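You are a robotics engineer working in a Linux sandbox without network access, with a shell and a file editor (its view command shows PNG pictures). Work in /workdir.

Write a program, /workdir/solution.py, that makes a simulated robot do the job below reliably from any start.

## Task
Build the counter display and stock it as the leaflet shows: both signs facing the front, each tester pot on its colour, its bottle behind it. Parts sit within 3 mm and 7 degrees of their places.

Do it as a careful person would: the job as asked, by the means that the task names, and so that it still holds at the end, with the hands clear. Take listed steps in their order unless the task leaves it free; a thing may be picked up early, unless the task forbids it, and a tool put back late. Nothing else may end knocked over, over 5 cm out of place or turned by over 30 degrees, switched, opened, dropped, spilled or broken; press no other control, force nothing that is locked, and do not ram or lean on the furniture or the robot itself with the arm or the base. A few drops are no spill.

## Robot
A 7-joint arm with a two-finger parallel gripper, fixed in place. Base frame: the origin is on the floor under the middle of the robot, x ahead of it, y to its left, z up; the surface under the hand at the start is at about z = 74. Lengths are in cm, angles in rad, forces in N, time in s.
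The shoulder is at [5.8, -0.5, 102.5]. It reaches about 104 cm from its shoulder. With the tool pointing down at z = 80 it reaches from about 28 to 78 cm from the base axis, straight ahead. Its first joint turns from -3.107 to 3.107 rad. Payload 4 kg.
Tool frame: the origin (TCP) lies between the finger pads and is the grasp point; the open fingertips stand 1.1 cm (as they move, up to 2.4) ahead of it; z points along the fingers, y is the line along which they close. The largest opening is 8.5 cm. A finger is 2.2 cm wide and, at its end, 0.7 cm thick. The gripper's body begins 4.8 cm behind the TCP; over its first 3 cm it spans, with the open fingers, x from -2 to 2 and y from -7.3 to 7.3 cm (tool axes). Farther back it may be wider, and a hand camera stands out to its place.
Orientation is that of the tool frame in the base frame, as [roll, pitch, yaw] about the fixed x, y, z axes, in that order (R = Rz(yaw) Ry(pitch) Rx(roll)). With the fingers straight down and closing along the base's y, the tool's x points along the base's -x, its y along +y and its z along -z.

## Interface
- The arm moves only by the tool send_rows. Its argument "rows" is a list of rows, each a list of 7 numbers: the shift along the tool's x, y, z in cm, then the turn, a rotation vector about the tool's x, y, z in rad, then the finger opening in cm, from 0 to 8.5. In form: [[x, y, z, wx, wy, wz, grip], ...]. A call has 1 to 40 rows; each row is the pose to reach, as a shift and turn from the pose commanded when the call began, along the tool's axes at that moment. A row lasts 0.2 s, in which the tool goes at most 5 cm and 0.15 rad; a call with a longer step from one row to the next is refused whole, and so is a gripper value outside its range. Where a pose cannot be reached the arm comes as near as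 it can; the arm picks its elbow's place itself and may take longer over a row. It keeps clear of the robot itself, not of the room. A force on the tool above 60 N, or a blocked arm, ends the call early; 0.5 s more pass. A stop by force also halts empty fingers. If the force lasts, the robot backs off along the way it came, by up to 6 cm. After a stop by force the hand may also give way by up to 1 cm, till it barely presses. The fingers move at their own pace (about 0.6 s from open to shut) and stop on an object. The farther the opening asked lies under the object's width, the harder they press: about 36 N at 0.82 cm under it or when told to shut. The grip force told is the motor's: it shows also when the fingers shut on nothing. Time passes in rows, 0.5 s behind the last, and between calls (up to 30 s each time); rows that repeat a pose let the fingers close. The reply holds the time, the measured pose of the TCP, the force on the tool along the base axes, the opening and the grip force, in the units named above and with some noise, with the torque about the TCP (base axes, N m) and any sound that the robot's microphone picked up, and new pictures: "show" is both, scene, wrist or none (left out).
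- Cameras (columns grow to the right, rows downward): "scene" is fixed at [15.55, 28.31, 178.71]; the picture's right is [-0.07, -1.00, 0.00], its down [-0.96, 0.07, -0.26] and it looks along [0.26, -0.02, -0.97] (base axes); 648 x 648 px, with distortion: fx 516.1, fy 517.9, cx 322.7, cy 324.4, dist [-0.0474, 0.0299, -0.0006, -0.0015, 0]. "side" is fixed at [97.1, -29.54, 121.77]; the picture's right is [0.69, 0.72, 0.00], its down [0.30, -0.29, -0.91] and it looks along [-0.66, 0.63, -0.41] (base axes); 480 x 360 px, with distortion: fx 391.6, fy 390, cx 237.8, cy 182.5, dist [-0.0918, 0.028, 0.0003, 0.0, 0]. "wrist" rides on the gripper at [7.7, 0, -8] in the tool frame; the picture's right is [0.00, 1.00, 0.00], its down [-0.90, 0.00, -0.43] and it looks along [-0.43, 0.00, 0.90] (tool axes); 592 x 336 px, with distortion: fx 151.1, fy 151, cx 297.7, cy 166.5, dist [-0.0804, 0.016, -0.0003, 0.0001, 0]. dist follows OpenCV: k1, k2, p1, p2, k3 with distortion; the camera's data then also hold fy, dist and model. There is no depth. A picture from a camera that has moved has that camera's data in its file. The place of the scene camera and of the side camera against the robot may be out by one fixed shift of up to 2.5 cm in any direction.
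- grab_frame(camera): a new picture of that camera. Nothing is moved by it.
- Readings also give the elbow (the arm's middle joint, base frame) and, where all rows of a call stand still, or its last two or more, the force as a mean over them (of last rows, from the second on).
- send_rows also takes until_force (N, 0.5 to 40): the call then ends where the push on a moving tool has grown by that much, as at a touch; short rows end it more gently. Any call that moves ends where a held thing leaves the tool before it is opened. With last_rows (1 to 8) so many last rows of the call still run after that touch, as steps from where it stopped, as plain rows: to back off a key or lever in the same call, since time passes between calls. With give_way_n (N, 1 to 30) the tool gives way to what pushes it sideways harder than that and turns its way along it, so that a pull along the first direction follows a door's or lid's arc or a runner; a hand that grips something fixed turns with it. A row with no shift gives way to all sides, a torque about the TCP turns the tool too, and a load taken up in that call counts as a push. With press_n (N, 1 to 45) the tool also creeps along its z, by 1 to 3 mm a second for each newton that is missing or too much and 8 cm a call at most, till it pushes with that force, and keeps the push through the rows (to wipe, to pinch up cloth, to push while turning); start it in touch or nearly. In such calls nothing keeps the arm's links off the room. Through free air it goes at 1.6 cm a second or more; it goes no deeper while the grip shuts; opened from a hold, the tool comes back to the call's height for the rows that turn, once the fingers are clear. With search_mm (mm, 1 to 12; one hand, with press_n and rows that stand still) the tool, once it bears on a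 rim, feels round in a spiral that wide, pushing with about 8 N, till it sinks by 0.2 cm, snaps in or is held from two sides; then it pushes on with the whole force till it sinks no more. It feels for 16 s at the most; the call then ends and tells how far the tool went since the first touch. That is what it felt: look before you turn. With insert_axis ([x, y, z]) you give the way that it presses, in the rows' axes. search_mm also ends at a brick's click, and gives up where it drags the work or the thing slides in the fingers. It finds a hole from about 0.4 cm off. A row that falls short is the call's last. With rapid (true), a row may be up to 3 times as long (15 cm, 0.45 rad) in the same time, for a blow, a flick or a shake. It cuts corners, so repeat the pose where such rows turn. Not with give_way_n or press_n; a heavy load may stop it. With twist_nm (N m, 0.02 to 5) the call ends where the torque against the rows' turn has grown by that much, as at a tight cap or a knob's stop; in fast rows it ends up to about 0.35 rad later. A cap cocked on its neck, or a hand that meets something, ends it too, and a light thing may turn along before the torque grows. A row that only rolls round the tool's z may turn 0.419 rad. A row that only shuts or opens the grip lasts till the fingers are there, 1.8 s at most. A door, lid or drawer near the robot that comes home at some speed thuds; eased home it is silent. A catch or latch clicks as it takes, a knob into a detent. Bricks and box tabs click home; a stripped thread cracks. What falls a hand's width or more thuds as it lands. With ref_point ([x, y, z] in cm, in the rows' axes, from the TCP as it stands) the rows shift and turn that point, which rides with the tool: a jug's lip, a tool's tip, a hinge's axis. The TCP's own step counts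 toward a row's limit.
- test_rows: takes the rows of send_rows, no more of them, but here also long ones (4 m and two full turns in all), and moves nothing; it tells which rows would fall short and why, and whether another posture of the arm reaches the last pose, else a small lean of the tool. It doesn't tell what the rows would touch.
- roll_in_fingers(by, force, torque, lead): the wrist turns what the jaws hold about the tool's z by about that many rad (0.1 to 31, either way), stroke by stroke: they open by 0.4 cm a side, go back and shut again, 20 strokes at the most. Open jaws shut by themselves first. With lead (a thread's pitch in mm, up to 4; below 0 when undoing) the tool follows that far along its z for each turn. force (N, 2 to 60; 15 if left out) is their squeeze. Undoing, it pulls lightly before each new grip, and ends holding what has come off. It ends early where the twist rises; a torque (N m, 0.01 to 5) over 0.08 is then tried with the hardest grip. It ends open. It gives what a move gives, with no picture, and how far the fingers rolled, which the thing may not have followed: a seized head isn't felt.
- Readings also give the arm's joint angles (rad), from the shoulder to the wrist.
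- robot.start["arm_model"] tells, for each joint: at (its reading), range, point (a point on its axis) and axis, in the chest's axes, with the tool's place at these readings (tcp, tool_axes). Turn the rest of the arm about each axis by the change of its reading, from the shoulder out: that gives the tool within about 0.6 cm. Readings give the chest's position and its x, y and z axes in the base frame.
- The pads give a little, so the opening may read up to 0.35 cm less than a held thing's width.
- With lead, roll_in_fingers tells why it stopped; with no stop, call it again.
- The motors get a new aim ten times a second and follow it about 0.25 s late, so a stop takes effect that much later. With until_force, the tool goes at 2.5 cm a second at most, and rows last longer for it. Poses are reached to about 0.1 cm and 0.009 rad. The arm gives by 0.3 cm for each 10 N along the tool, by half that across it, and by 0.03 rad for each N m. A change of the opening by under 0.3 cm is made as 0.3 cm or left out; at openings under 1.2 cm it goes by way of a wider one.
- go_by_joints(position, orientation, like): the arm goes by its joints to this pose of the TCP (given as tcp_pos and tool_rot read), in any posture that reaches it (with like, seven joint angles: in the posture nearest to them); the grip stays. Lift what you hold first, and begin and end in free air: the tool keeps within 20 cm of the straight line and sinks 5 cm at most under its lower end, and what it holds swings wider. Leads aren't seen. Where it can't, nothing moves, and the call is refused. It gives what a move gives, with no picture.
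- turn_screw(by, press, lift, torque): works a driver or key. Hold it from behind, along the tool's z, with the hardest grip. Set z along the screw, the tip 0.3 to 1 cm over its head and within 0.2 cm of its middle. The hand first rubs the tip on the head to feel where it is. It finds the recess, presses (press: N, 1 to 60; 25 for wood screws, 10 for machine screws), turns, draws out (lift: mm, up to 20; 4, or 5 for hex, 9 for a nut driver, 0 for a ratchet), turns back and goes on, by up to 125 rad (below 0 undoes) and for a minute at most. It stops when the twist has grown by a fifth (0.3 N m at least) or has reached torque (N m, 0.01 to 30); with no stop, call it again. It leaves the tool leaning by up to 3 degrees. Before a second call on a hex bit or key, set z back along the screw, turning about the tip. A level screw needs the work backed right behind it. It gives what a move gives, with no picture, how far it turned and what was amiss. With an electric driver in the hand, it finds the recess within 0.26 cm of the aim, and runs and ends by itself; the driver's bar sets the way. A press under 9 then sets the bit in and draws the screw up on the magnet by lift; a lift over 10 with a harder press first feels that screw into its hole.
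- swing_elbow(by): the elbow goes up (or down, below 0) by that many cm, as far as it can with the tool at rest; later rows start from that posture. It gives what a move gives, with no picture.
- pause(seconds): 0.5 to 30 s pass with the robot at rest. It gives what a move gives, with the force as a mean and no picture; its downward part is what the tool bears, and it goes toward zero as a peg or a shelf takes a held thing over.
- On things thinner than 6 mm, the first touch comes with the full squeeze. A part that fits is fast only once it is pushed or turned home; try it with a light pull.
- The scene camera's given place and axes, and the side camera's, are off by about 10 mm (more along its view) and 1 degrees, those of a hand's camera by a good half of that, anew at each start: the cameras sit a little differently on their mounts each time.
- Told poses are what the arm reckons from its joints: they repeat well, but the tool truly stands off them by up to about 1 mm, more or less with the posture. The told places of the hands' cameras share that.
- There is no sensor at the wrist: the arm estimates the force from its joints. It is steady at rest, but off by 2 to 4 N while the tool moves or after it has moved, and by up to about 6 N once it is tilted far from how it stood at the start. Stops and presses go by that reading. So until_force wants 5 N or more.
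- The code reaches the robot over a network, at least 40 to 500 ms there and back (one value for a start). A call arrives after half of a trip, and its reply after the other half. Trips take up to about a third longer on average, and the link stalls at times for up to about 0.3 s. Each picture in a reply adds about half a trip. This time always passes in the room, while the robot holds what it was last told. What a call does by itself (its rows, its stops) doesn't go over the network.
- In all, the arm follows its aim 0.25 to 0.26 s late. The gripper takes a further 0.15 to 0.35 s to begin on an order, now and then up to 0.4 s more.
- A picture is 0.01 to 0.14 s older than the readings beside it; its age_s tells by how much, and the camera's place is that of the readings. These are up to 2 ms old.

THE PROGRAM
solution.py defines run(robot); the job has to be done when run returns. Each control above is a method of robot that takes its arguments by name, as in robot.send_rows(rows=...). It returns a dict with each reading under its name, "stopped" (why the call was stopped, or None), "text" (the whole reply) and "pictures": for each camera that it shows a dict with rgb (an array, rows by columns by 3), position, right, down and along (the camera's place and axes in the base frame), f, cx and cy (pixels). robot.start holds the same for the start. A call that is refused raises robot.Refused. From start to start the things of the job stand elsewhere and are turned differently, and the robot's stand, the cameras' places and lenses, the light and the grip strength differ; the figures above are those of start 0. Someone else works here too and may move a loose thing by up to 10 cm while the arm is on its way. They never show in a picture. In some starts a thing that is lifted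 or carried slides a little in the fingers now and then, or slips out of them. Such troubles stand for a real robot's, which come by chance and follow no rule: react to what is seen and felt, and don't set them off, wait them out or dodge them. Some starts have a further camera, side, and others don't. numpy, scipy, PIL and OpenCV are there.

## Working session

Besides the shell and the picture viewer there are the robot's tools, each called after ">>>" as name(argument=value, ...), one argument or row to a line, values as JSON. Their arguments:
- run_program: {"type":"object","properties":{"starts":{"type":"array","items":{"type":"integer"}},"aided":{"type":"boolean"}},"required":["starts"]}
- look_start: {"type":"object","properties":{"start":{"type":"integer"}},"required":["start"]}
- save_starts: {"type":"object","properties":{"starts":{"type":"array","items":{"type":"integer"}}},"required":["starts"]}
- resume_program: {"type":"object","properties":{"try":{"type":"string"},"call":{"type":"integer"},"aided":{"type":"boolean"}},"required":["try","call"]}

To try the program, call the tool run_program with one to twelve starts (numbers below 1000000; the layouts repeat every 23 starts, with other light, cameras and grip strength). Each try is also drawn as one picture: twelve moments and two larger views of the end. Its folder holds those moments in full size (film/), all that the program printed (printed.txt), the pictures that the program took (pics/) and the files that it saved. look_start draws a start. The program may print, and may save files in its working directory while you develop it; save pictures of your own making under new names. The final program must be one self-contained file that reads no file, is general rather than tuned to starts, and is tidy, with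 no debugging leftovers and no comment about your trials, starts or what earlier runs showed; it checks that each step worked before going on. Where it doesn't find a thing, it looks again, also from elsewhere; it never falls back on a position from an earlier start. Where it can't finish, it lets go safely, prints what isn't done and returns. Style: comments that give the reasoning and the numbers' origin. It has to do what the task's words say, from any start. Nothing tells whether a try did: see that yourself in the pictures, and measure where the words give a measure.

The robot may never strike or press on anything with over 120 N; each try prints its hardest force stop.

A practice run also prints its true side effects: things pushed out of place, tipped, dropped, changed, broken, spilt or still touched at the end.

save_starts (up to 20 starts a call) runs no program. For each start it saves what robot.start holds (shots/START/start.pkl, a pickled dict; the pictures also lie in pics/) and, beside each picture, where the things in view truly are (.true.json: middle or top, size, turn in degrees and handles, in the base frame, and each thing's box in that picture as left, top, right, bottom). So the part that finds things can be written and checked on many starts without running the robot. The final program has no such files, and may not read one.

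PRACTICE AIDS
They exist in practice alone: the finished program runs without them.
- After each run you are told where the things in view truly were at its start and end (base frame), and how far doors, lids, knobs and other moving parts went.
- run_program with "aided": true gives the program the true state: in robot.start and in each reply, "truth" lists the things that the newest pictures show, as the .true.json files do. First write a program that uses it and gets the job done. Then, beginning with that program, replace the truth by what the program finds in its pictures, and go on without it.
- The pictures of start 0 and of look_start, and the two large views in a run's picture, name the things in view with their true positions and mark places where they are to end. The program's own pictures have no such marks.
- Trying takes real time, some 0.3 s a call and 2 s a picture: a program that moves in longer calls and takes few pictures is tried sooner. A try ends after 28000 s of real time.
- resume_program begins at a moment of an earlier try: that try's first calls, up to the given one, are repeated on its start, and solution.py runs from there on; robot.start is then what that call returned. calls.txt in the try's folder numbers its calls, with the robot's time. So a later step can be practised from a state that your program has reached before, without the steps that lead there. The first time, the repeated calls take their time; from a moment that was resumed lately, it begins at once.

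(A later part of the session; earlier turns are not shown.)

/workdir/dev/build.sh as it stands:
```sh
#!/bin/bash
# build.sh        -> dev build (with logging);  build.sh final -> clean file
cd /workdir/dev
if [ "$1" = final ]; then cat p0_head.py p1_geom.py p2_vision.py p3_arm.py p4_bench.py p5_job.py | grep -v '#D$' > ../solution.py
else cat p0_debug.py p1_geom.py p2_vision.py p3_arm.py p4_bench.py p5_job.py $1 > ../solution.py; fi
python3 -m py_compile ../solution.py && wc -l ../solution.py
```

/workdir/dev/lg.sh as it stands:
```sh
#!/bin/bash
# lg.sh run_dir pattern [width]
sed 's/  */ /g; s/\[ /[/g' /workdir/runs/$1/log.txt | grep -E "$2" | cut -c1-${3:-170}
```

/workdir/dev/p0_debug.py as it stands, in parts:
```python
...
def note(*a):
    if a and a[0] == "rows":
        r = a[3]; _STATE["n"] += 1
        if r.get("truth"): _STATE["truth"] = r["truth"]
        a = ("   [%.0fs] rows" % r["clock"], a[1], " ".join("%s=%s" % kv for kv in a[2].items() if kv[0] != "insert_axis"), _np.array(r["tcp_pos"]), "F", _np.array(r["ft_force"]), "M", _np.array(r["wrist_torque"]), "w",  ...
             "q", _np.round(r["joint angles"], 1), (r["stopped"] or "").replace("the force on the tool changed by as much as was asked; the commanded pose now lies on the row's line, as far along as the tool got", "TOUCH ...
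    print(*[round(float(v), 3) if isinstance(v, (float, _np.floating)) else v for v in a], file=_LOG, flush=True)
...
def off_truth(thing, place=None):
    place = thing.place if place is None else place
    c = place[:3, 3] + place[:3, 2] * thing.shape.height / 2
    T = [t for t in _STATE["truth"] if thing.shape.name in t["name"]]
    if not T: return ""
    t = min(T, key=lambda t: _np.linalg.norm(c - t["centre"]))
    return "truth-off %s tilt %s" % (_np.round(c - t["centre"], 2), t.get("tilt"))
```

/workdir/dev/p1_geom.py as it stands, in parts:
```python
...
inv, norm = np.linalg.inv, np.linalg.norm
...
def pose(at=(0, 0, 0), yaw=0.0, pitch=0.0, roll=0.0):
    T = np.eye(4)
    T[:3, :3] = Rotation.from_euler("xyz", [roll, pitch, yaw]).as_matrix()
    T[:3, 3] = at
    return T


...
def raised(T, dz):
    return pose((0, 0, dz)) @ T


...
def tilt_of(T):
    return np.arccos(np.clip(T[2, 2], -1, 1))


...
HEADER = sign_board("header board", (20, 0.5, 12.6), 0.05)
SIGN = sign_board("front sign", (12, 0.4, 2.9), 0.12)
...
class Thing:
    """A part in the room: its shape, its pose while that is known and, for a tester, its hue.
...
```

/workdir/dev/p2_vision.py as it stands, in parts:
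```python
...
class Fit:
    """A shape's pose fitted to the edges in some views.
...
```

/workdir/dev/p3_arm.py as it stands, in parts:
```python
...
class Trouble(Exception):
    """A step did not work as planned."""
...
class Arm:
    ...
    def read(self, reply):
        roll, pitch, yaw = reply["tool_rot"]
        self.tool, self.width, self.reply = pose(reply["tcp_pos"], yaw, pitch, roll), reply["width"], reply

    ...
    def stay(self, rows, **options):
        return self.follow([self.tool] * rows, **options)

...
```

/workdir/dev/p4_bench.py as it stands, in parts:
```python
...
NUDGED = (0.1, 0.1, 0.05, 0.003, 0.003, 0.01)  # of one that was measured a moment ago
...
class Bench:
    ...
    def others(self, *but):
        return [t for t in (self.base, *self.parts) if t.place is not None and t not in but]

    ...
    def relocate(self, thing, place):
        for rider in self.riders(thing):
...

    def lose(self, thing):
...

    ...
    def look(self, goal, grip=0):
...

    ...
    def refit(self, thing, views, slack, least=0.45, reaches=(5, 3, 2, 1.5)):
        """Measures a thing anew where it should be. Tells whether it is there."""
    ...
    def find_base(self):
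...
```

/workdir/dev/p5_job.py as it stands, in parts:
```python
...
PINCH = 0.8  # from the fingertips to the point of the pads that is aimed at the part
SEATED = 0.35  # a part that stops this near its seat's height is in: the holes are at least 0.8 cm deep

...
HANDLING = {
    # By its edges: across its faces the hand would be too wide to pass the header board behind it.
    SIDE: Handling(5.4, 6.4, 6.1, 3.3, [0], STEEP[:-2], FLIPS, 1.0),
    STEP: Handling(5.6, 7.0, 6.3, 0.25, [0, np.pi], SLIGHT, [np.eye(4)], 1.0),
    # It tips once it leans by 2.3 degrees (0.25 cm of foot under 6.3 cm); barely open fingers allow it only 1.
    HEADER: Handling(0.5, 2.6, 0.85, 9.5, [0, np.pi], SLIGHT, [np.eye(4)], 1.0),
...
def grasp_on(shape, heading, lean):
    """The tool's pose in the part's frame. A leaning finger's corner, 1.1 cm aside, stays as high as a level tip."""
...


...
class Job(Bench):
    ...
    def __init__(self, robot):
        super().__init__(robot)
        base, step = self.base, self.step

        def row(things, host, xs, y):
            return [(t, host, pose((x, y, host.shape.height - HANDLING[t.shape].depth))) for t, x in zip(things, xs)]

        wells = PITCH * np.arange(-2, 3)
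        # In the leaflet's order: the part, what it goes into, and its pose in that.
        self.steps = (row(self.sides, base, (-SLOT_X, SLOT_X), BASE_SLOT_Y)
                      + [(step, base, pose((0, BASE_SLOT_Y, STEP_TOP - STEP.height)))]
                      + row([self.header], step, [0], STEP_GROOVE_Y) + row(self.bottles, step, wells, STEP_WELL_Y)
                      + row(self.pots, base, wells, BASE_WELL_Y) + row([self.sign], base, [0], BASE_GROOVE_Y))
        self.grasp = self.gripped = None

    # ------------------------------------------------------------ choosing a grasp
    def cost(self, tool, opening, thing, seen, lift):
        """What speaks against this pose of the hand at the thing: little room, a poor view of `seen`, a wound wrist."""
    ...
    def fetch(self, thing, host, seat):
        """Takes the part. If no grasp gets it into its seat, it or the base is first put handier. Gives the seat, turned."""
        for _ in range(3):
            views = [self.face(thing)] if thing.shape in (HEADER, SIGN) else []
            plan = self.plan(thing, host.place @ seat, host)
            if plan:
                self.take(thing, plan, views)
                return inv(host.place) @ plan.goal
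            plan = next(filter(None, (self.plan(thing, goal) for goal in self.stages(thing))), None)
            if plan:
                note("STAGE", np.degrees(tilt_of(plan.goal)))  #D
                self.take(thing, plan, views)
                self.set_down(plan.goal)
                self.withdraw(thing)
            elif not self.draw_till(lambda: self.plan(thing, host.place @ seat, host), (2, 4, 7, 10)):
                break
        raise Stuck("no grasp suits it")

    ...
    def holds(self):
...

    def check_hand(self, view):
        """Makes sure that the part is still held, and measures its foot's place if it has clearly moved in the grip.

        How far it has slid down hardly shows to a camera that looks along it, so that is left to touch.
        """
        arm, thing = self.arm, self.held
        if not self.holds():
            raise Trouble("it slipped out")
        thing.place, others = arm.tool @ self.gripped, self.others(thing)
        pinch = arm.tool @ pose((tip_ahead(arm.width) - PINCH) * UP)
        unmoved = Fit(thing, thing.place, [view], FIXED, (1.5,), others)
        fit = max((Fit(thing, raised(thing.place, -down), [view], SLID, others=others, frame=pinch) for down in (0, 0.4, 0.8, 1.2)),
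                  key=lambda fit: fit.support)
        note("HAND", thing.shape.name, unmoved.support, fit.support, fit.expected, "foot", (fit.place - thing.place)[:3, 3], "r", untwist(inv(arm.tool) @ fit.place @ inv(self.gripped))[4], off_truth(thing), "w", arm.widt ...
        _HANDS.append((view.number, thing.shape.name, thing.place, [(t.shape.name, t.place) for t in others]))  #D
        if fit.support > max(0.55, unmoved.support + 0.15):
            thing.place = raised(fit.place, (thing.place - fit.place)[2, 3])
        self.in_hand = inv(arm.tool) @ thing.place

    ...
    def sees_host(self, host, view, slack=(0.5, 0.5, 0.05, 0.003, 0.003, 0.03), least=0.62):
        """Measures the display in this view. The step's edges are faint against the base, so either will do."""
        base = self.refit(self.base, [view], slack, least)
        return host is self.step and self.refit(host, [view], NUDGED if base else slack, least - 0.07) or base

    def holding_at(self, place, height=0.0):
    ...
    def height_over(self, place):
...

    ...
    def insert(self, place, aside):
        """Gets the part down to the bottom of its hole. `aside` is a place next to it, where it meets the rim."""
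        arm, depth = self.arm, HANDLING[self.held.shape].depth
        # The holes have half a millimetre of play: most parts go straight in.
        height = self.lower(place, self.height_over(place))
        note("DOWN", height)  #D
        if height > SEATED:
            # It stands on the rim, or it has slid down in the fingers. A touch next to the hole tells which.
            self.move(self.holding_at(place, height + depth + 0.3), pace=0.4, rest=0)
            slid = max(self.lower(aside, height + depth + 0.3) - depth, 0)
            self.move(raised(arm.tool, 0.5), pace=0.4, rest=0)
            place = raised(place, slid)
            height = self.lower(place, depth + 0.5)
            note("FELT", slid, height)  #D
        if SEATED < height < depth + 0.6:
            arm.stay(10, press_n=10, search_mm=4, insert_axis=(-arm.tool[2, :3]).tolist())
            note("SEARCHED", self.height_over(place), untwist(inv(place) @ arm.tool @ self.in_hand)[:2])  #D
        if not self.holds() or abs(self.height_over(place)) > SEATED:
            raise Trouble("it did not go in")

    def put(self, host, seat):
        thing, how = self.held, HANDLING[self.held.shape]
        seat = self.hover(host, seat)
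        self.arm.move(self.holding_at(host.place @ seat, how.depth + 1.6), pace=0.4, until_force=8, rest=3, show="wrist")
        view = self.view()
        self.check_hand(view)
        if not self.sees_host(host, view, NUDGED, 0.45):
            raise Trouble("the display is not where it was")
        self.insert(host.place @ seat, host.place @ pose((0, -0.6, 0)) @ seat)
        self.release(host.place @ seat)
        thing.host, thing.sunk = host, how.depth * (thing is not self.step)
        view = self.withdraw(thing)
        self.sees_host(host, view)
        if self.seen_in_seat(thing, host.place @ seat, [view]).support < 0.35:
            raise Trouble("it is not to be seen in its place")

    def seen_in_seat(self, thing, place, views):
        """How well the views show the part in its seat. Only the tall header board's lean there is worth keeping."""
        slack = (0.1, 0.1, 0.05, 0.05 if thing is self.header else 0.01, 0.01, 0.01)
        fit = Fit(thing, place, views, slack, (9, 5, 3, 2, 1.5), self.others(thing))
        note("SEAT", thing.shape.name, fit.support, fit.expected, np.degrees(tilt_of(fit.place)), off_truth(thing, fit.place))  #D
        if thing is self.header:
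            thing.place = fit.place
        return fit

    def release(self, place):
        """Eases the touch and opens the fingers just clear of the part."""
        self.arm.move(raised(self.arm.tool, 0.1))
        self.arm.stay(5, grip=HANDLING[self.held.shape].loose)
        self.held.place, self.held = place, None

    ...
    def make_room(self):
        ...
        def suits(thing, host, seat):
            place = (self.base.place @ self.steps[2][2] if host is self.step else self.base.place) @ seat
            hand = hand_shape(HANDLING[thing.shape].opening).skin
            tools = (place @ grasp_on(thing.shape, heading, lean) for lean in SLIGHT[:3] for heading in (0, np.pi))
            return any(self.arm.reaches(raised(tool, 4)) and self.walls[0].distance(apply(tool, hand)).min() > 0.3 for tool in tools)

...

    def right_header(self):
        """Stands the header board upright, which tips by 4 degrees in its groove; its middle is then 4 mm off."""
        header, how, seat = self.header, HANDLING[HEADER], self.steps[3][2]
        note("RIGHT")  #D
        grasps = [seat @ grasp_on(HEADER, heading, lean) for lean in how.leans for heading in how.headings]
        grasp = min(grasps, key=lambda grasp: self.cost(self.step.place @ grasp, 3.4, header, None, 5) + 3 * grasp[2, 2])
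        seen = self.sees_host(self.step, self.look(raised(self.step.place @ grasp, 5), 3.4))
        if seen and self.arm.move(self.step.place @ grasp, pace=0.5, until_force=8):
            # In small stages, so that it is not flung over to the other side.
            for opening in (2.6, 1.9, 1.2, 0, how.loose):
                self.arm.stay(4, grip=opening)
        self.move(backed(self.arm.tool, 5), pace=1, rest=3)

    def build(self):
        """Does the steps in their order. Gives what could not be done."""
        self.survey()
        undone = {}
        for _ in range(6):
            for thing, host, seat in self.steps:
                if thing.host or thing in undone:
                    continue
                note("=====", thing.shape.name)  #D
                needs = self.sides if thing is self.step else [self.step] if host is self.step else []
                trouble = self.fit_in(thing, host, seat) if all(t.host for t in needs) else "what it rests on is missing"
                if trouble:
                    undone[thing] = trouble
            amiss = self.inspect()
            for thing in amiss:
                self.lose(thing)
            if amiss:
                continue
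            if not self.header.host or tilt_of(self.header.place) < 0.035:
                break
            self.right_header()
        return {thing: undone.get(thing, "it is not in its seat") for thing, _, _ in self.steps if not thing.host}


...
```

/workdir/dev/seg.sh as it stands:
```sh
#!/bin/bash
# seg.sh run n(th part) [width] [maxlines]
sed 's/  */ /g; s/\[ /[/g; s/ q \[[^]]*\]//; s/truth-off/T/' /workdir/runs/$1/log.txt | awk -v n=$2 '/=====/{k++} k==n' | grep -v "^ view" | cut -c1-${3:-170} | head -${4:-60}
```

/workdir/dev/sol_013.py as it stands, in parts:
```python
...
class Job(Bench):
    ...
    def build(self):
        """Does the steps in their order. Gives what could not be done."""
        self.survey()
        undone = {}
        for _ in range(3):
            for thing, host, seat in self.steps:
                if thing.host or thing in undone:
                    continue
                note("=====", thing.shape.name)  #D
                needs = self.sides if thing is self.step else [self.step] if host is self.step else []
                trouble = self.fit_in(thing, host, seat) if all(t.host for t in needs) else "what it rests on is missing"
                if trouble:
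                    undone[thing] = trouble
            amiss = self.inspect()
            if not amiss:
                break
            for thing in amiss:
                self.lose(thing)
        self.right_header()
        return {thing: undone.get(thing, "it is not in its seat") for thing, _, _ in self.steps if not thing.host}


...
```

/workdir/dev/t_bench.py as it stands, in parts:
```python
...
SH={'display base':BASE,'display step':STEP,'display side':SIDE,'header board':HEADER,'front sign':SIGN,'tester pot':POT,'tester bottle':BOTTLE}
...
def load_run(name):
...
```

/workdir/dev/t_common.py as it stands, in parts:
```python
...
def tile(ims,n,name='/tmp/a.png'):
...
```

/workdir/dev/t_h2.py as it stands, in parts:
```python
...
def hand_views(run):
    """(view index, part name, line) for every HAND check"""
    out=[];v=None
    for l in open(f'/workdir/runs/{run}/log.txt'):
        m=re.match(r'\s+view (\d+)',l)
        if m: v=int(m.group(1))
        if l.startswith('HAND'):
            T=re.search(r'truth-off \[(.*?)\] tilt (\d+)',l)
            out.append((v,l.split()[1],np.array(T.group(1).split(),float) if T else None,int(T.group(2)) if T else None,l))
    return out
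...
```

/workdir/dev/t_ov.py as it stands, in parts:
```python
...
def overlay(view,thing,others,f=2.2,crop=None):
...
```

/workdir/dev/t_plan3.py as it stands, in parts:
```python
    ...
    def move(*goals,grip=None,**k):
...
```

```bash
cd /workdir/dev; export OMP_NUM_THREADS=1; cat t_ov.py t_h2.py | head -70; ./lg.sh 015_start14 "view|HAND front|SEAT front" | tail -14; ./seg.sh 015_start16 15 150 45 | grep -E "HAND|fit base|base\?|TROUBLE|DOWN|SEAT front"; sed 's/  */ /g; s/\[ /[/g; s/ q \[[^]]*\]//; s/truth-off/T/' ../runs/015_start19/log.txt | awk '/RIGHT/{k=1} k' | cut -c1-120 | head -16
```

```text
from t_bench import *
import t_common as tc, re
def overlay(view,thing,others,f=2.2,crop=None):
    m=Match(view,thing,thing.place,1.5,others); im=cv2.resize(view.rgb[...,::-1].astype(np.uint8),None,fx=f,fy=f,interpolation=cv2.INTER_CUBIC)
    P=apply(thing.place,thing.shape.edges(apply(inv(thing.place),view.camera[:3,3]))[0]); P=P[view.sees(P,others)]
    for u in view.project(P): cv2.circle(im,tuple(np.round((u+.5)*f-.5).astype(int)),1,(0,0,255),-1)
    ok=np.abs(m.misses(thing.place))<.8
    for u in view.project(apply(thing.place,m.points[ok])): cv2.circle(im,tuple(np.round((u+.5)*f-.5).astype(int)),1,(0,255,0),-1)
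    return im
def views_of(run,k):
    out=[];n=0
    for l in open(f'/workdir/runs/{run}/log.txt'):
        n+=l.startswith('=====')
        m=re.match(r'\s+view (\d+)',l)
        if m and n==k: out.append(int(m.group(1)))
    return out
if __name__=='__main__':
    ims=[]
    for run,k,pick,shape in (('011_start0',15,4,BASE),('011_start3',15,3,BASE),('011_start8',9,2,STEP),('011_start3',6,-3,STEP)):
        V,D=load_run(run); v=V[views_of(run,k)[pick]]
        T=[Thing(SH[t['name']],truepose(t)) for t in v.truth if t['name'] in SH]
        th=[t for t in T if t.shape is shape][0]; oth=[t for t in T if t is not th]
        f=Fit(th,th.place,[v],(.2,.2,.05,.003,.003,.02),others=oth); th.place=f.place; print(f.support,f.expected)
        ims.append(overlay(v,th,oth)[:560,250:1050])
    tc.tile(ims,2)
from t_bench import *
import t_common as tc, re
def hand_views(run):
    """(view index, part name, line) for every HAND check"""
    out=[];v=None
    for l in open(f'/workdir/runs/{run}/log.txt'):
        m=re.match(r'\s+view (\d+)',l)
        if m: v=int(m.group(1))
        if l.startswith('HAND'):
            T=re.search(r'truth-off \[(.*?)\] tilt (\d+)',l)
            out.append((v,l.split()[1],np.array(T.group(1).split(),float) if T else None,int(T.group(2)) if T else None,l))
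    return out
if __name__=='__main__':
    ims=[]
    for run,pick in (('011_start3',lambda h:h[1]=='bottle'),('011_start4',lambda h:h[1]=='side'),('011_start4',lambda h:h[1]=='header')):
        V,D=load_run(run); H=[h for h in hand_views(run) if pick(h)]
        H=[H[0],H[1],H[5],H[6]] if 'start3' in run else [H[0],H[2],H[3],H[8]] if H[0][1]=='side' else [H[0],H[1],H[5],H[6]]
        for v,n,T,t,l in H:
            im=V[v].rgb[100:336,180:416,::-1].astype(np.uint8); im=cv2.resize(im,None,fx=1.6,fy=1.6,interpolation=cv2.INTER_CUBIC)
            cv2.putText(im,f'{v} {n} dz={T[2]} t={t}',(5,20),0,.6,(0,0,255),2); ims.append(im)
    tc.tile(ims,4)
 view 90
HAND front sign 0.597 0.904 64 foot [0.241 -0.099 -0.381] r -0.061 truth-off [0.01 -0.03 0. ] tilt 0 w 0.41
 view 91
HAND front sign 0.675 0.91 51 foot [0.263 -0.108 -1.195] r -0.073 truth-off [0.05 -0.01 0.02] tilt 3 w 0.41
 view 92
SEAT front sign 0.92 78 0.06 truth-off [0.26 -0.1 -0.36] tilt 4
 view 93
 view 94
SEAT front sign 0.809 84 0.148 truth-off [0.21 -0.16 -0.35] tilt 4
 view 95
 view 96
 view 97
SEAT front sign 0.85 84 0.178 truth-off [0.2 -0.16 -0.35] tilt 4
 view 98
HAND front sign 0.726 0.881 39 foot [0.092 0.077 -0.788] r 0.02 T [-0.03 -0.01 -0.06] tilt 0 w 0.4
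fit base sup 0.87 52 d [0.052 -0.049 0.001 0. 0. 0.005] T [0.09 -0. -0.07] tilt 0
HAND front sign 0.736 0.936 39 foot [0.108 0.101 -1.174] r 0.026 T [-0.02 0.03 -0.05] tilt 1 w 0.4
fit base sup 0.443 29 d [-0.007 -0.028 0.001 0. 0. 0.003] T [0.09 -0.03 -0.07] tilt 0
TROUBLE front sign the display is not where it was [54.28 27.68 81.3 ] T [-0.05 0.02 1.06] tilt 1
base? 0.986 125 T [0.03 0.05 -0.07] tilt 0
HAND front sign 0.757 0.936 38 foot [0.02 0.065 -0.782] r 0.003 T [0. 0.02 -0.07] tilt 1 w 0.4
fit base sup 0.914 51 d [0.02 -0.036 -0.003 0. 0. 0.003] T [0.06 0.02 -0.07] tilt 0
HAND front sign 0.726 0.876 39 foot [0.075 0.08 -0.785] r 0.013 T [0. -0.01 -0.06] tilt 0 w 0.4
fit base sup 0.756 28 d [-0.006 -0.003 0. 0. 0. 0.001] T [0.05 0.01 -0.07] tilt 0
DOWN -0.009
fit base sup 0.934 36 d [-0.022 0.044 -0.008 0. -0. -0.003] T [0.02 0.05 -0.08] tilt 0
SEAT front sign 0.934 53 0.432 T [0.01 -0.07 -0.04] tilt 6
RIGHT
 go 0.0 0 2.5 1
 [634s] rows 17 [47.58 36.9 97.62] F [1.6 -1. 2.4] M [0.2 0.14 0. ] w 3.38 ff 0.2 
 view 89
fit base sup 0.946 51 d [0.052 0.033 -0.007 0. -0. 0.001] T [0.09 0.09 -0.06] tilt 0
fit step sup 0.544 111 d [-0.018 0.259 0.008 -0. 0.001 0.011] T [0.18 -0.1 -0.02] tilt 0
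 [637s] rows 13 until_force=8 [47.55 36.89 92.61] F [1.2 -1.1 1.9] M [0.06 0.07 0.16] w 3.38 ff 0.1 
 [639s] rows 4 [47.55 36.89 92.62] F [1. -1.1 1.9] M [0.05 0.03 0.16] w 2.58 ff 0.1 
 [641s] rows 4 [47.55 36.89 92.62] F [1.1 -1.1 2. ] M [0.05 0.05 0.17] w 1.86 ff 0.2 
 [642s] rows 4 [47.55 36.89 92.62] F [1.2 -1.3 1.9] M [0.08 0.07 0.16] w 1.22 ff 0.1 
 [644s] rows 4 [47.47 37.02 92.7 ] F [-2. 1.7 1.9] M [0.3 0.02 -0.02] w 0.53 ff 38.8 
 [646s] rows 4 [47.61 36.92 92.62] F [0.1 -0.4 1.7] M [0.01 -0.19 -0.04] w 0.8 ff 0.0 
 [648s] rows 10 [47.56 36.85 97.61] F [1. 0.7 0.4] M [-0.18 0.21 -0.15] w 0.8 ff 0.0 
 go 2.5 1 0.0 0
 [654s] rows 26 [51.84 30.66 92.86] F [1.8 -0.4 0.6] M [-0.01 0.3 0.01] w 0.0 ff 34.3 
 view 90
```

```bash
cd /workdir/dev; ./lg.sh 015_start19 "=====|fit step|SEAT step|DOWN|FELT" 110 | sed -n '6,52p' | sed 's/truth-off/T/; s/ tilt 0//'
```

```text
===== step
fit step sup 0.985 308 d [0.063 0.015 0.041 0. 0. 0.001] T [0.05 0.08 -0.06]
fit step sup 0.982 179 d [-0.05 0.005 0.031 -0. -0. 0.001] T [0.01 0.05 -0.03]
fit step sup 0.966 487 d [0.027 -0.001 0.006 0. -0.001 -0.001] T [0.03 0.06 -0.02]
DOWN 0.469
FELT 0.438 0.021
SEAT step 0.9 272 0.086 T [-0.05 0.01 -0.03]
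===== header board
fit step sup 0.842 170 d [0.038 -0.018 0.014 -0. -0.001 0.001] T [-0.03 0.01 -0.05]
fit step sup 0.857 192 d [-0.016 -0.016 -0.014 0. 0. 0. ] T [-0.02 -0.05 -0.05]
DOWN 0.63
FELT 0.073 -0.03
fit step sup 0.83 174 d [-0.026 -0.003 0.004 -0. -0. 0. ] T [-0.07 0.09 -0.06]
===== bottle
fit step sup 0.817 221 d [-0.003 -0.011 0.01 -0. -0. 0.003] T [-0.07 0.09 -0.04]
fit step sup 0.813 217 d [0.022 -0.01 -0.003 0. 0.001 -0.001] T [-0.05 0.06 -0.04]
DOWN -0.025
fit step sup 0.81 205 d [0.001 -0.005 -0.007 0. 0.001 0.002] T [-0.05 -0.04 -0.05]
===== bottle
fit step sup 0.748 196 d [-0.003 -0.009 0.021 0. -0. -0.001] T [-0.04 -0.05 -0.03]
fit step sup 0.764 192 d [-0.006 0.009 -0.006 -0. 0.001 0.001] T [-0.07 -0.06 -0.04]
DOWN -0.011
fit step sup 0.738 180 d [0.013 -0.015 0.018 0. -0. -0.002] T [-0.05 -0.06 -0.03]
===== bottle
fit step sup 0.739 170 d [-0.019 0.001 -0.01 0. -0.001 0.003] T [0.01 -0.06 -0.03]
fit step sup 0.741 162 d [-0.006 -0.003 -0.003 0. -0.001 0.001] T [-0.02 -0.07 -0.04]
DOWN -0.047
fit step sup 0.712 149 d [0.023 -0.038 -0.002 0. -0. -0.002] T [0.02 0.03 -0.04]
===== bottle
fit step sup 0.735 133 d [0.011 -0.006 0.008 -0. -0. -0.001] T [0.02 0.01 -0.02]
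fit step sup 0.785 128 d [0.001 0.008 0.003 -0. -0. -0.002] T [0.02 0.02 -0.02]
DOWN -0.067
fit step sup 0.7 118 d [0.001 -0.003 -0.013 -0. -0. -0. ] T [0.05 0.01 -0.03]
===== bottle
fit step sup 0.576 128 d [-0.008 -0.132 0.01 0. -0. 0.012] T [0.17 -0.09 -0.03]
fit step sup 0.615 116 d [-0.014 -0.115 0.006 0. -0. 0.009] T [0.22 -0.21 -0.01]
DOWN -0.066
fit step sup 0.667 110 d [0.019 -0.212 -0.004 0. 0.001 -0.018] T [0.36 -0.34 -0. ]
===== pot
DOWN 0.049
===== pot
DOWN 0.008
===== pot
DOWN 0.018
===== pot
DOWN 0.254
===== pot
```

```bash
cd /workdir/dev; export OMP_NUM_THREADS=1; cat > t_x.py <<'E'
from t_ov import *
SHN={s.name:s for s in SH.values()}
ims=[]
for run in ('015_start14','015_start16','015_start7'):
    V,D=load_run(run)
    for vi,name,place,oth in [h for h in D['hands'] if h[1]=='front sign'][:2]:
        th=Thing(SIGN,place); O=[Thing(SHN[n],p) for n,p in oth]
        ims.append(overlay(V[vi],th,O,3)[300:1008,640:1150])
tc.tile(ims,3)
E
python3 t_x.py
```

```text
(no output)
```

View /tmp/a.png

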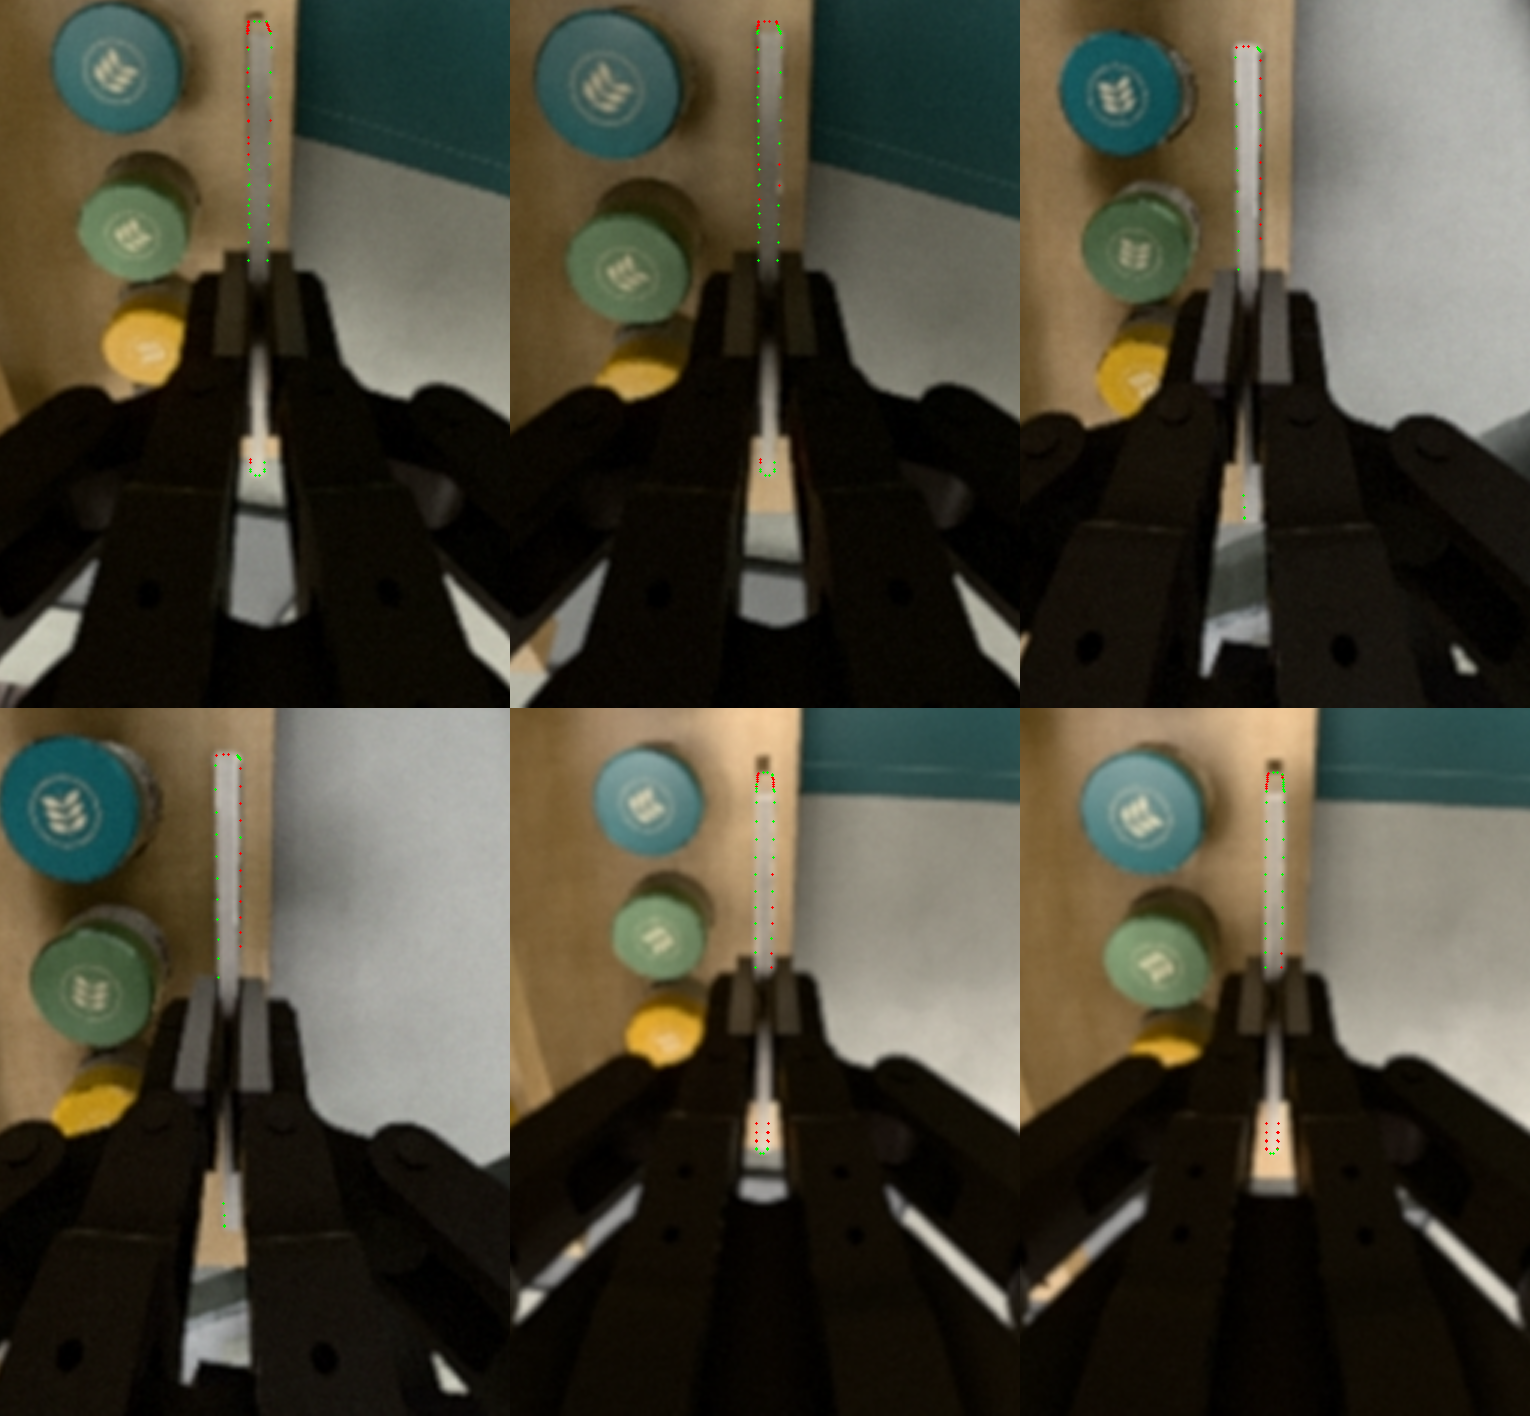

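```bash
cd /workdir/dev; cat > t_x.py <<'E'
import glob,re,numpy as np,collections
n=collections.Counter()
for f in sorted(glob.glob('/workdir/runs/01[1235]_*/log.txt')):
    for l in open(f):
        m=re.match(r'HAND (.*?) ([\d.]+) ([\d.]+) (\d+) foot \[(.*?)\] r (\S+) truth-off \[(.*?)\] tilt (\d+)',l)
        if not m: continue
        u,s=float(m[2]),float(m[3]); ft=np.array(m[5].split(),float); T=np.array(m[7].split(),float); n[m[1]]+=1
        used=s>max(.55,u+.15)
        if (used and np.hypot(*ft[:2])>.06) or np.hypot(*T[:2])>.17:
            print(f.split('/')[3][:12].replace('start',''),m[1][:6],'USED' if used else '-',round(u,2),round(s,2),'foot',ft.round(2),'r',m[6],'true',-T,m[8])
print(n)
E
python3 t_x.py | sed 's/  */ /g; s/\[ /[/g'
```

```text
012_1 side USED 0.42 0.94 foot [-0.13 -0.09 -0.44] r -0.039 true [-0.07 -0.01 -0.46] 0
012_1 side USED 0.31 0.92 foot [-0.05 -0.04 -0.48] r -0.022 true [0.01 -0.01 -0.48] 2
012_10 side USED 0.6 0.94 foot [-0.11 -0.06 0.04] r -0.024 true [-0.08 -0.01 0.02] 1
012_10 side USED 0.57 0.78 foot [-0.08 -0.06 -0.35] r -0.018 true [-0.04 0.02 0.05] 1
012_2 side USED 0.7 0.95 foot [-0.07 0.07 0.05] r -0.027 true [-0.04 0.05 0.09] 1
012_2 side USED 0.7 0.97 foot [-0.07 0.07 0.05] r -0.023 true [-0.05 0.05 0.1 ] 1
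012_2 side USED 0.79 0.97 foot [0.06 -0.06 0.04] r -0.02 true [0.07 -0.02 0.03] 1
012_2 pot USED 0.54 0.77 foot [0. 0.07 0.03] r -0.009 true [0.02 0.07 0.09] 1
012_2 pot USED 0.58 0.78 foot [0. 0.08 0.03] r -0.015 true [0.03 0.04 0.13] 1
012_5 side USED 0.65 0.89 foot [0.12 -0.08 0.02] r -0.034 true [0.03 -0.03 0.04] 0
012_5 header USED 0.57 0.72 foot [-0.08 0.1 0.02] r 0.009 true [-0.07 -0. 0.01] 0
012_5 bottle USED 0.62 0.89 foot [-0.05 -0.07 -0.32] r -0.012 true [-0.06 0.07 -0.19] 1
012_5 bottle USED 0.51 0.81 foot [-0.35 -0.35 0.05] r -0.073 true [-0.16 -0.09 0.15] 4
012_5 bottle - 0.29 0.54 foot [-0.32 -0.09 -0.29] r -0.042 true [-0.54 -0.13 -0.13] 8
012_5 bottle USED 0.59 0.78 foot [0.02 -0.07 -0.03] r -0.01 true [-0.03 0.02 0.08] 0
012_5 bottle USED 0.56 0.77 foot [0.16 -0.14 -0.18] r -0.0 true [0.27 -0.33 -0.09] 84
012_5 bottle USED 0.37 0.65 foot [0.2 -0.7 0.05] r -0.104 true [0.11 -0.4 0.06] 9
012_5 pot USED 0.4 0.64 foot [-0.2 -0.08 -0.29] r -0.059 true [0.08 0.07 -0.03] 1
012_5 pot USED 0.27 0.83 foot [0.01 -0.06 -0.47] r -0.015 true [-0.05 -0.16 -0.51] 1
012_5 pot USED 0.32 0.76 foot [-0.07 -0.34 -0.29] r -0.118 true [-0.07 -0.07 -0.07] 4
012_5 pot USED 0.29 0.68 foot [0.04 0.14 -0.38] r -0.043 true [-0.02 0.08 -0.31] 1
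012_5 front USED 0.79 0.96 foot [0.06 -0.02 -0.37] r -0.027 true [-0.1 0.03 0.01] 0
012_5 front USED 0.68 0.84 foot [-0.03 0.06 -0.41] r 0.017 true [-0.01 -0. -0.36] 0
012_5 front USED 0.73 0.97 foot [0.07 0.03 -0.4 ] r 0.014 true [0.03 -0.03 -0.33] 2
012_5 front USED 0.74 0.9 foot [0.06 -0.02 -0.39] r -0.015 true [-0.01 0.05 0.04] 1
012_6 side USED 0.7 0.92 foot [-0.1 -0.06 0.03] r -0.024 true [0.02 -0.03 0.04] 1
012_6 side USED 0.7 0.88 foot [-0.08 -0.05 0.04] r -0.02 true [0.05 -0.02 0.08] 1
012_6 bottle USED 0.66 0.83 foot [0.08 -0.11 -0.18] r -0.027 true [0.02 -0.06 -0.15] 1
012_6 bottle USED 0.63 0.86 foot [0.07 -0.08 -0.38] r -0.016 true [0.04 -0.06 -0.28] 0
012_6 bottle USED 0.58 0.83 foot [0.07 -0.08 -0.41] r -0.017 true [0.03 -0.01 -0.31] 0
012_9 side USED 0.58 0.88 foot [-0.08 -0.15 0. ] r -0.036 true [-0.03 0.06 0.05] 1
012_9 side USED 0.62 0.91 foot [-0.08 -0.15 -0. ] r -0.035 true [-0. 0.01 0.04] 2
012_9 side USED 0.69 0.85 foot [0.03 0.05 -0.04] r 0.002 true [0. 0.02 -0.06] 2
012_9 side USED 0.59 0.91 foot [0.04 0.07 -0.04] r 0.006 true [0.07 0.06 -0.02] 1
012_9 bottle USED 0.69 0.85 foot [-0.07 -0.01 0.04] r -0.008 true [0.01 -0.01 0.07] 1
012_9 bottle USED 0.69 0.87 foot [-0.06 -0.01 0.04] r -0.006 true [-0.06 -0.03 0.1 ] 1
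012_9 bottle USED 0.46 0.83 foot [-0.07 0.04 -0.32] r -0.011 true [-0.01 -0.02 -0.23] 1
013_1 bottle USED 0.53 0.69 foot [0.08 -0.03 0.04] r -0.01 true [0.13 0.03 0.03] 1
013_1 front USED 0.43 0.96 foot [-0.02 -0.07 0.01] r -0.007 true [-0.05 -0.03 -0.06] 0
013_1 front USED 0.48 0.99 foot [-0.02 -0.06 0.02] r -0.003 true [0.03 -0.07 -0.06] 1
013_11 bottle USED 0.62 0.81 foot [0.1 -0.02 0.01] r -0.015 true [0.05 0.02 0.03] 1
013_12 side USED 0.42 0.86 foot [-0.09 0.1 0.1 ] r -0.029 true [-0.04 0.13 0.24] 0
013_12 side USED 0.61 0.83 foot [0.08 -0.07 0.06] r 0.028 true [-0.07 0.07 0.21] 1
013_12 bottle USED 0.67 0.86 foot [-0.08 -0.09 -0.7 ] r 0.0 true [-0.05 -0.05 0.16] 0
013_12 bottle USED 0.5 0.7 foot [-0.1 -0.09 -0.76] r -0.009 true [-0.06 -0.04 0.08] 1
013_12 bottle USED 0.69 0.85 foot [0.03 0.1 0. ] r -0.019 true [-0.05 0.01 0.14] 1
013_13 side USED 0.54 0.79 foot [-0.2 -0.11 0.07] r -0.042 true [-0.17 -0.06 0.07] 2
013_13 side USED 0.56 0.78 foot [-0.21 -0.11 0.05] r -0.041 true [-0.14 -0.05 0.02] 2
013_15 side USED 0.68 0.86 foot [-0.06 -0.07 0.03] r -0.018 true [-0.02 -0.07 -0.02] 0
013_15 side USED 0.71 0.93 foot [-0.05 -0.06 0.03] r -0.016 true [-0.07 -0.07 0.02] 2
013_15 header USED 0.8 0.95 foot [-0.04 -0.08 -0.38] r -0.011 true [-0.03 0.04 -0.34] 0
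013_15 bottle USED 0.58 0.78 foot [0.08 0. -0. ] r -0.013 true [0.08 0.02 -0.01] 1
013_15 bottle USED 0.44 0.59 foot [-0.35 0.28 -0.8 ] r 0.06 true [-0.01 0.01 0.06] 1
013_15 pot USED 0.67 0.83 foot [0.07 -0.04 -0.06] r -0.027 true [0.03 -0.03 -0.09] 3
013_15 pot USED 0.64 0.82 foot [0.05 -0.04 -0.06] r -0.027 true [0.01 -0.06 -0.03] 2
013_5 side USED 0.71 0.94 foot [0.09 -0.06 0.02] r -0.025 true [0.01 -0.01 0.07] 0
013_5 bottle USED 0.76 0.91 foot [0. -0.06 0. ] r -0.008 true [-0.01 0.01 0.11] 0
015_14 side USED 0.49 0.81 foot [0.2 -0.11 0.04] r -0.049 true [0.07 -0.06 0. ] 1
015_14 side USED 0.55 0.82 foot [0.1 -0.05 0.02] r -0.025 true [0.11 -0.07 0.06] 2
015_14 bottle USED 0.64 0.79 foot [-0.01 -0.1 0.04] r -0.015 true [0.04 -0.03 0.08] 1
015_14 front USED 0.6 0.9 foot [0.24 -0.1 -0.38] r -0.061 true [-0.01 0.03 -0. ] 0
015_14 front USED 0.68 0.91 foot [0.26 -0.11 -1.2 ] r -0.073 true [-0.05 0.01 -0.02] 3
015_16 bottle USED 0.71 0.87 foot [0.01 -0.08 -0.06] r 0.015 true [-0.04 -0.02 -0.08] 0
015_16 front USED 0.73 0.88 foot [0.09 0.08 -0.79] r 0.02 true [0.03 0.01 0.06] 0
015_16 front USED 0.74 0.94 foot [0.11 0.1 -1.17] r 0.026 true [0.02 -0.03 0.05] 1
015_16 front USED 0.76 0.94 foot [0.02 0.06 -0.78] r 0.003 true [-0. -0.02 0.07] 1
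015_17 side USED 0.58 0.81 foot [-0.14 -0.04 0.05] r -0.036 true [-0.11 0.02 0.04] 1
015_17 side USED 0.61 0.87 foot [-0.11 -0.01 0.05] r -0.026 true [-0.07 0.07 0.04] 0
015_17 side USED 0.62 0.88 foot [-0.1 -0.02 0.03] r -0.024 true [-0.08 -0. 0.08] 2
015_17 header USED 0.67 0.87 foot [0.1 0.05 -0.43] r 0.011 true [0.01 0.05 -0.54] 0
015_17 bottle USED 0.54 0.76 foot [0.03 -0.09 -1.25] r -0.014 true [0. -0.02 -1.11] 1
015_17 bottle USED 0.45 0.73 foot [0.01 0.26 -1.22] r 0.033 true [0.02 0.04 -1.18] 1
015_17 bottle USED 0.31 0.55 foot [0.04 -0.2 -1.14] r -0.025 true [0.07 -0.13 -1.07] 4
015_17 bottle USED 0.29 0.68 foot [0.02 0.11 -1.15] r 0.016 true [0.09 -0.08 -1.13] 2
015_17 bottle USED 0.62 0.79 foot [-0.01 -0.07 -0.09] r -0.014 true [-0.06 0.02 -0.09] 0
015_17 bottle USED 0.54 0.73 foot [-0.05 0.24 0.11] r 0.04 true [-0. 0.01 0.08] 1
015_17 front USED 0.73 0.94 foot [0.17 0.02 -0.35] r -0.06 true [-0.03 0.08 0.12] 0
015_18 side USED 0.68 0.89 foot [-0.11 -0.08 0. ] r -0.028 true [-0.06 -0.11 -0.08] 0
015_18 side USED 0.39 0.89 foot [0.14 0.11 -0.04] r 0.03 true [0.06 0.04 -0.07] 2
015_18 side USED 0.41 0.92 foot [0.12 0.09 -0.03] r 0.024 true [-0. 0.05 -0.1 ] 1
015_18 bottle USED 0.47 0.79 foot [0.09 -0.05 0.15] r 0.006 true [0.08 -0.01 0.15] 1
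015_18 bottle USED 0.46 0.76 foot [0.08 -0.02 0.14] r 0.003 true [0.09 -0.07 0.08] 1
015_19 side USED 0.71 0.95 foot [-0.1 -0.08 0.04] r -0.028 true [0.02 -0.04 0.06] 0
015_19 header USED 0.65 0.8 foot [0.17 0.17 0.03] r 0.022 true [0.01 0.01 0.11] 0
015_19 bottle USED 0.63 0.85 foot [0.02 0.06 0.04] r -0.006 true [0.06 0. 0.09] 1
015_19 bottle USED 0.68 0.91 foot [0.02 0.07 0.04] r -0.007 true [0.04 0.05 0.09] 1
015_19 bottle USED 0.58 0.81 foot [0. 0.07 0.06] r -0.008 true [0.01 -0.02 0.09] 0
015_19 bottle USED 0.66 0.85 foot [0.01 0.07 0.05] r -0.009 true [-0. 0.01 0.14] 1
015_19 pot USED 0.67 0.82 foot [-0.05 0.06 0.02] r -0.018 true [-0.01 0.01 0.12] 1
015_19 pot USED 0.34 0.68 foot [-0.14 0.02 -0.28] r -0.03 true [-0.04 0.03 -0.12] 0
015_19 pot USED 0.34 0.71 foot [-0.08 0.02 -0.26] r -0.011 true [0. 0.01 -0.15] 1
015_7 side USED 0.53 0.86 foot [0.15 -0.13 0.05] r -0.043 true [0.05 -0.09 0.08] 1
015_7 side USED 0.59 0.85 foot [0.12 -0.1 0. ] r -0.032 true [0.05 -0.07 0.01] 2
015_7 header USED 0.67 0.88 foot [-0.55 0.53 -1.14] r 0.058 true [-0.01 -0.01 0.07] 0
015_7 front USED 0.59 0.79 foot [-0.19 0.15 -1.19] r 0.06 true [-0.11 -0.03 -0.03] 1
Counter({'pot': 201, 'bottle': 187, 'side': 72, 'front sign': 43, 'step': 36, 'header board': 34})
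```

```bash
cd /workdir/dev; cat > ed.py <<'E'
class Ed:
    def __init__(s,f): s.f=f; s.s=open(f).read()
    def rep(s,a,b,n=1):
        assert s.s.count(a)==n,(a,s.s.count(a)); s.s=s.s.replace(a,b)
    def between(s,a,b,new):
        i=s.s.index(a); j=s.s.index(b,i); s.s=s.s[:i]+new+s.s[j:]
    def save(s): open(s.f,'w').write(s.s)
E
python3 - <<'E'
from ed import Ed
e=Ed('p5_job.py')
e.rep("SEATED = 0.35  # a part that stops this near its seat's height is in: the holes are at least 0.8 cm deep",
      "SEATED = 0.22  # a part that stops this near its seat's height is in; with one end on the rim it is 0.4 cm higher")
e.rep('''        How far it has slid down hardly shows to a camera that looks along it, so that is left to touch.
        """''','''        How far it has slid down hardly shows to a camera that looks along it, so that is left to touch.
        The signs it sees edge on, which tells too little.
        """''')
e.rep('''            raise Trouble("it slipped out")
        thing.place, others =''','''            raise Trouble("it slipped out")
        if thing.shape in (HEADER, SIGN):
            return
        thing.place, others =''')
e.rep('''        base = self.refit(self.base, [view], slack, least)
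        return host is self.step and self.refit(host, [view], NUDGED if base else slack, least - 0.07) or base
''','''        seen = self.refit(self.base, [view], slack, least)
        if host is self.base:
            return seen
        if seen:  # the sides let the step sway along its length only; starting from there, errors do not add up
            seat = self.base.place @ self.seats[host]
            self.relocate(host, seat @ pose(((inv(seat) @ host.place)[0, 3], 0, 0)))
        return self.refit(host, [view], NUDGED if seen else slack, least - 0.07) or seen
''')
e.rep("        self.grasp = self.gripped = None\n","        self.seats = {thing: seat for thing, _, seat in self.steps}\n        self.grasp = self.gripped = None\n")
e.rep("self.base.place @ self.steps[2][2] if host","self.base.place @ self.seats[host] if host")
e.rep("self.sees_host(host, view, NUDGED, 0.45)","self.sees_host(host, view, NUDGED, 0.38)")
e.rep("if not self.holds() or abs(self.height_over(place)) > SEATED:","if not (self.holds() and -0.6 < self.height_over(place) < SEATED):")
e.between("    def seen_in_seat(","    def release(",'''    def seen_in_seat(self, thing, place, views):
        """The part's fit in its seat. The tall header board is upright or leans against a wall of its groove."""
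        leans, sway = ((0, -0.065, 0.065), 0.02) if thing is self.header else ((0,), 0.01)
        fit = max((Fit(thing, place @ pose(roll=lean), views, (0.1, 0.1, 0.05, sway, 0.01, 0.01), others=self.others(thing))
                   for lean in leans), key=lambda fit: fit.support)
        note("SEAT", thing.shape.name, fit.support, fit.expected, np.degrees(tilt_of(fit.place)), off_truth(thing, fit.place))  #D
        if thing is self.header:
            thing.place = fit.place
        return fit

''')
e.between("    def right_header(","    def build(",'''    def right_header(self):
        """Stands the header board upright if it has tipped by the 4 degrees of its groove: its middle is then 4 mm off."""
        header, step, how = self.header, self.step, HANDLING[HEADER]
        grasps = [self.seats[header] @ grasp_on(HEADER, heading, lean) for lean in how.leans for heading in how.headings]
        grasp = min(grasps, key=lambda grasp: self.cost(step.place @ grasp, 3.4, header, None, 5) + 3 * grasp[2, 2])
        for _ in range(5):
            view = self.look(raised(step.place @ grasp, 5), 3.4)
            if not self.sees_host(step, view, least=0.5):
                self.find_base()
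                continue
            self.seen_in_seat(header, step.place @ self.seats[header], [view])
            if tilt_of(header.place) < 0.035:
                return
            note("RIGHT")  #D
            if self.arm.move(step.place @ grasp, pace=0.5, until_force=8):
                # In small stages, so that it is not flung over to the other side.
                for opening in (2.6, 1.9, 1.2, 0, how.loose):
                    self.arm.stay(4, grip=opening)
            self.move(raised(self.arm.tool, 5), pace=1, rest=10)
        print("Not done: the header board is in its groove, but may lean in it.")

''')
e.rep("for _ in range(6):\n            for thing, host, seat in self.steps:","for _ in range(3):\n            for thing, host, seat in self.steps:")
e.rep('''            for thing in amiss:
                self.lose(thing)
            if amiss:
                continue
            if not self.header.host or tilt_of(self.header.place) < 0.035:
                break
            self.right_header()
''','''            if not amiss:
                break
            for thing in amiss:
                self.lose(thing)
        if self.header.host:
            self.right_header()
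''')
e.save()
E
./build.sh
```

```text
1588 ../solution.py
```

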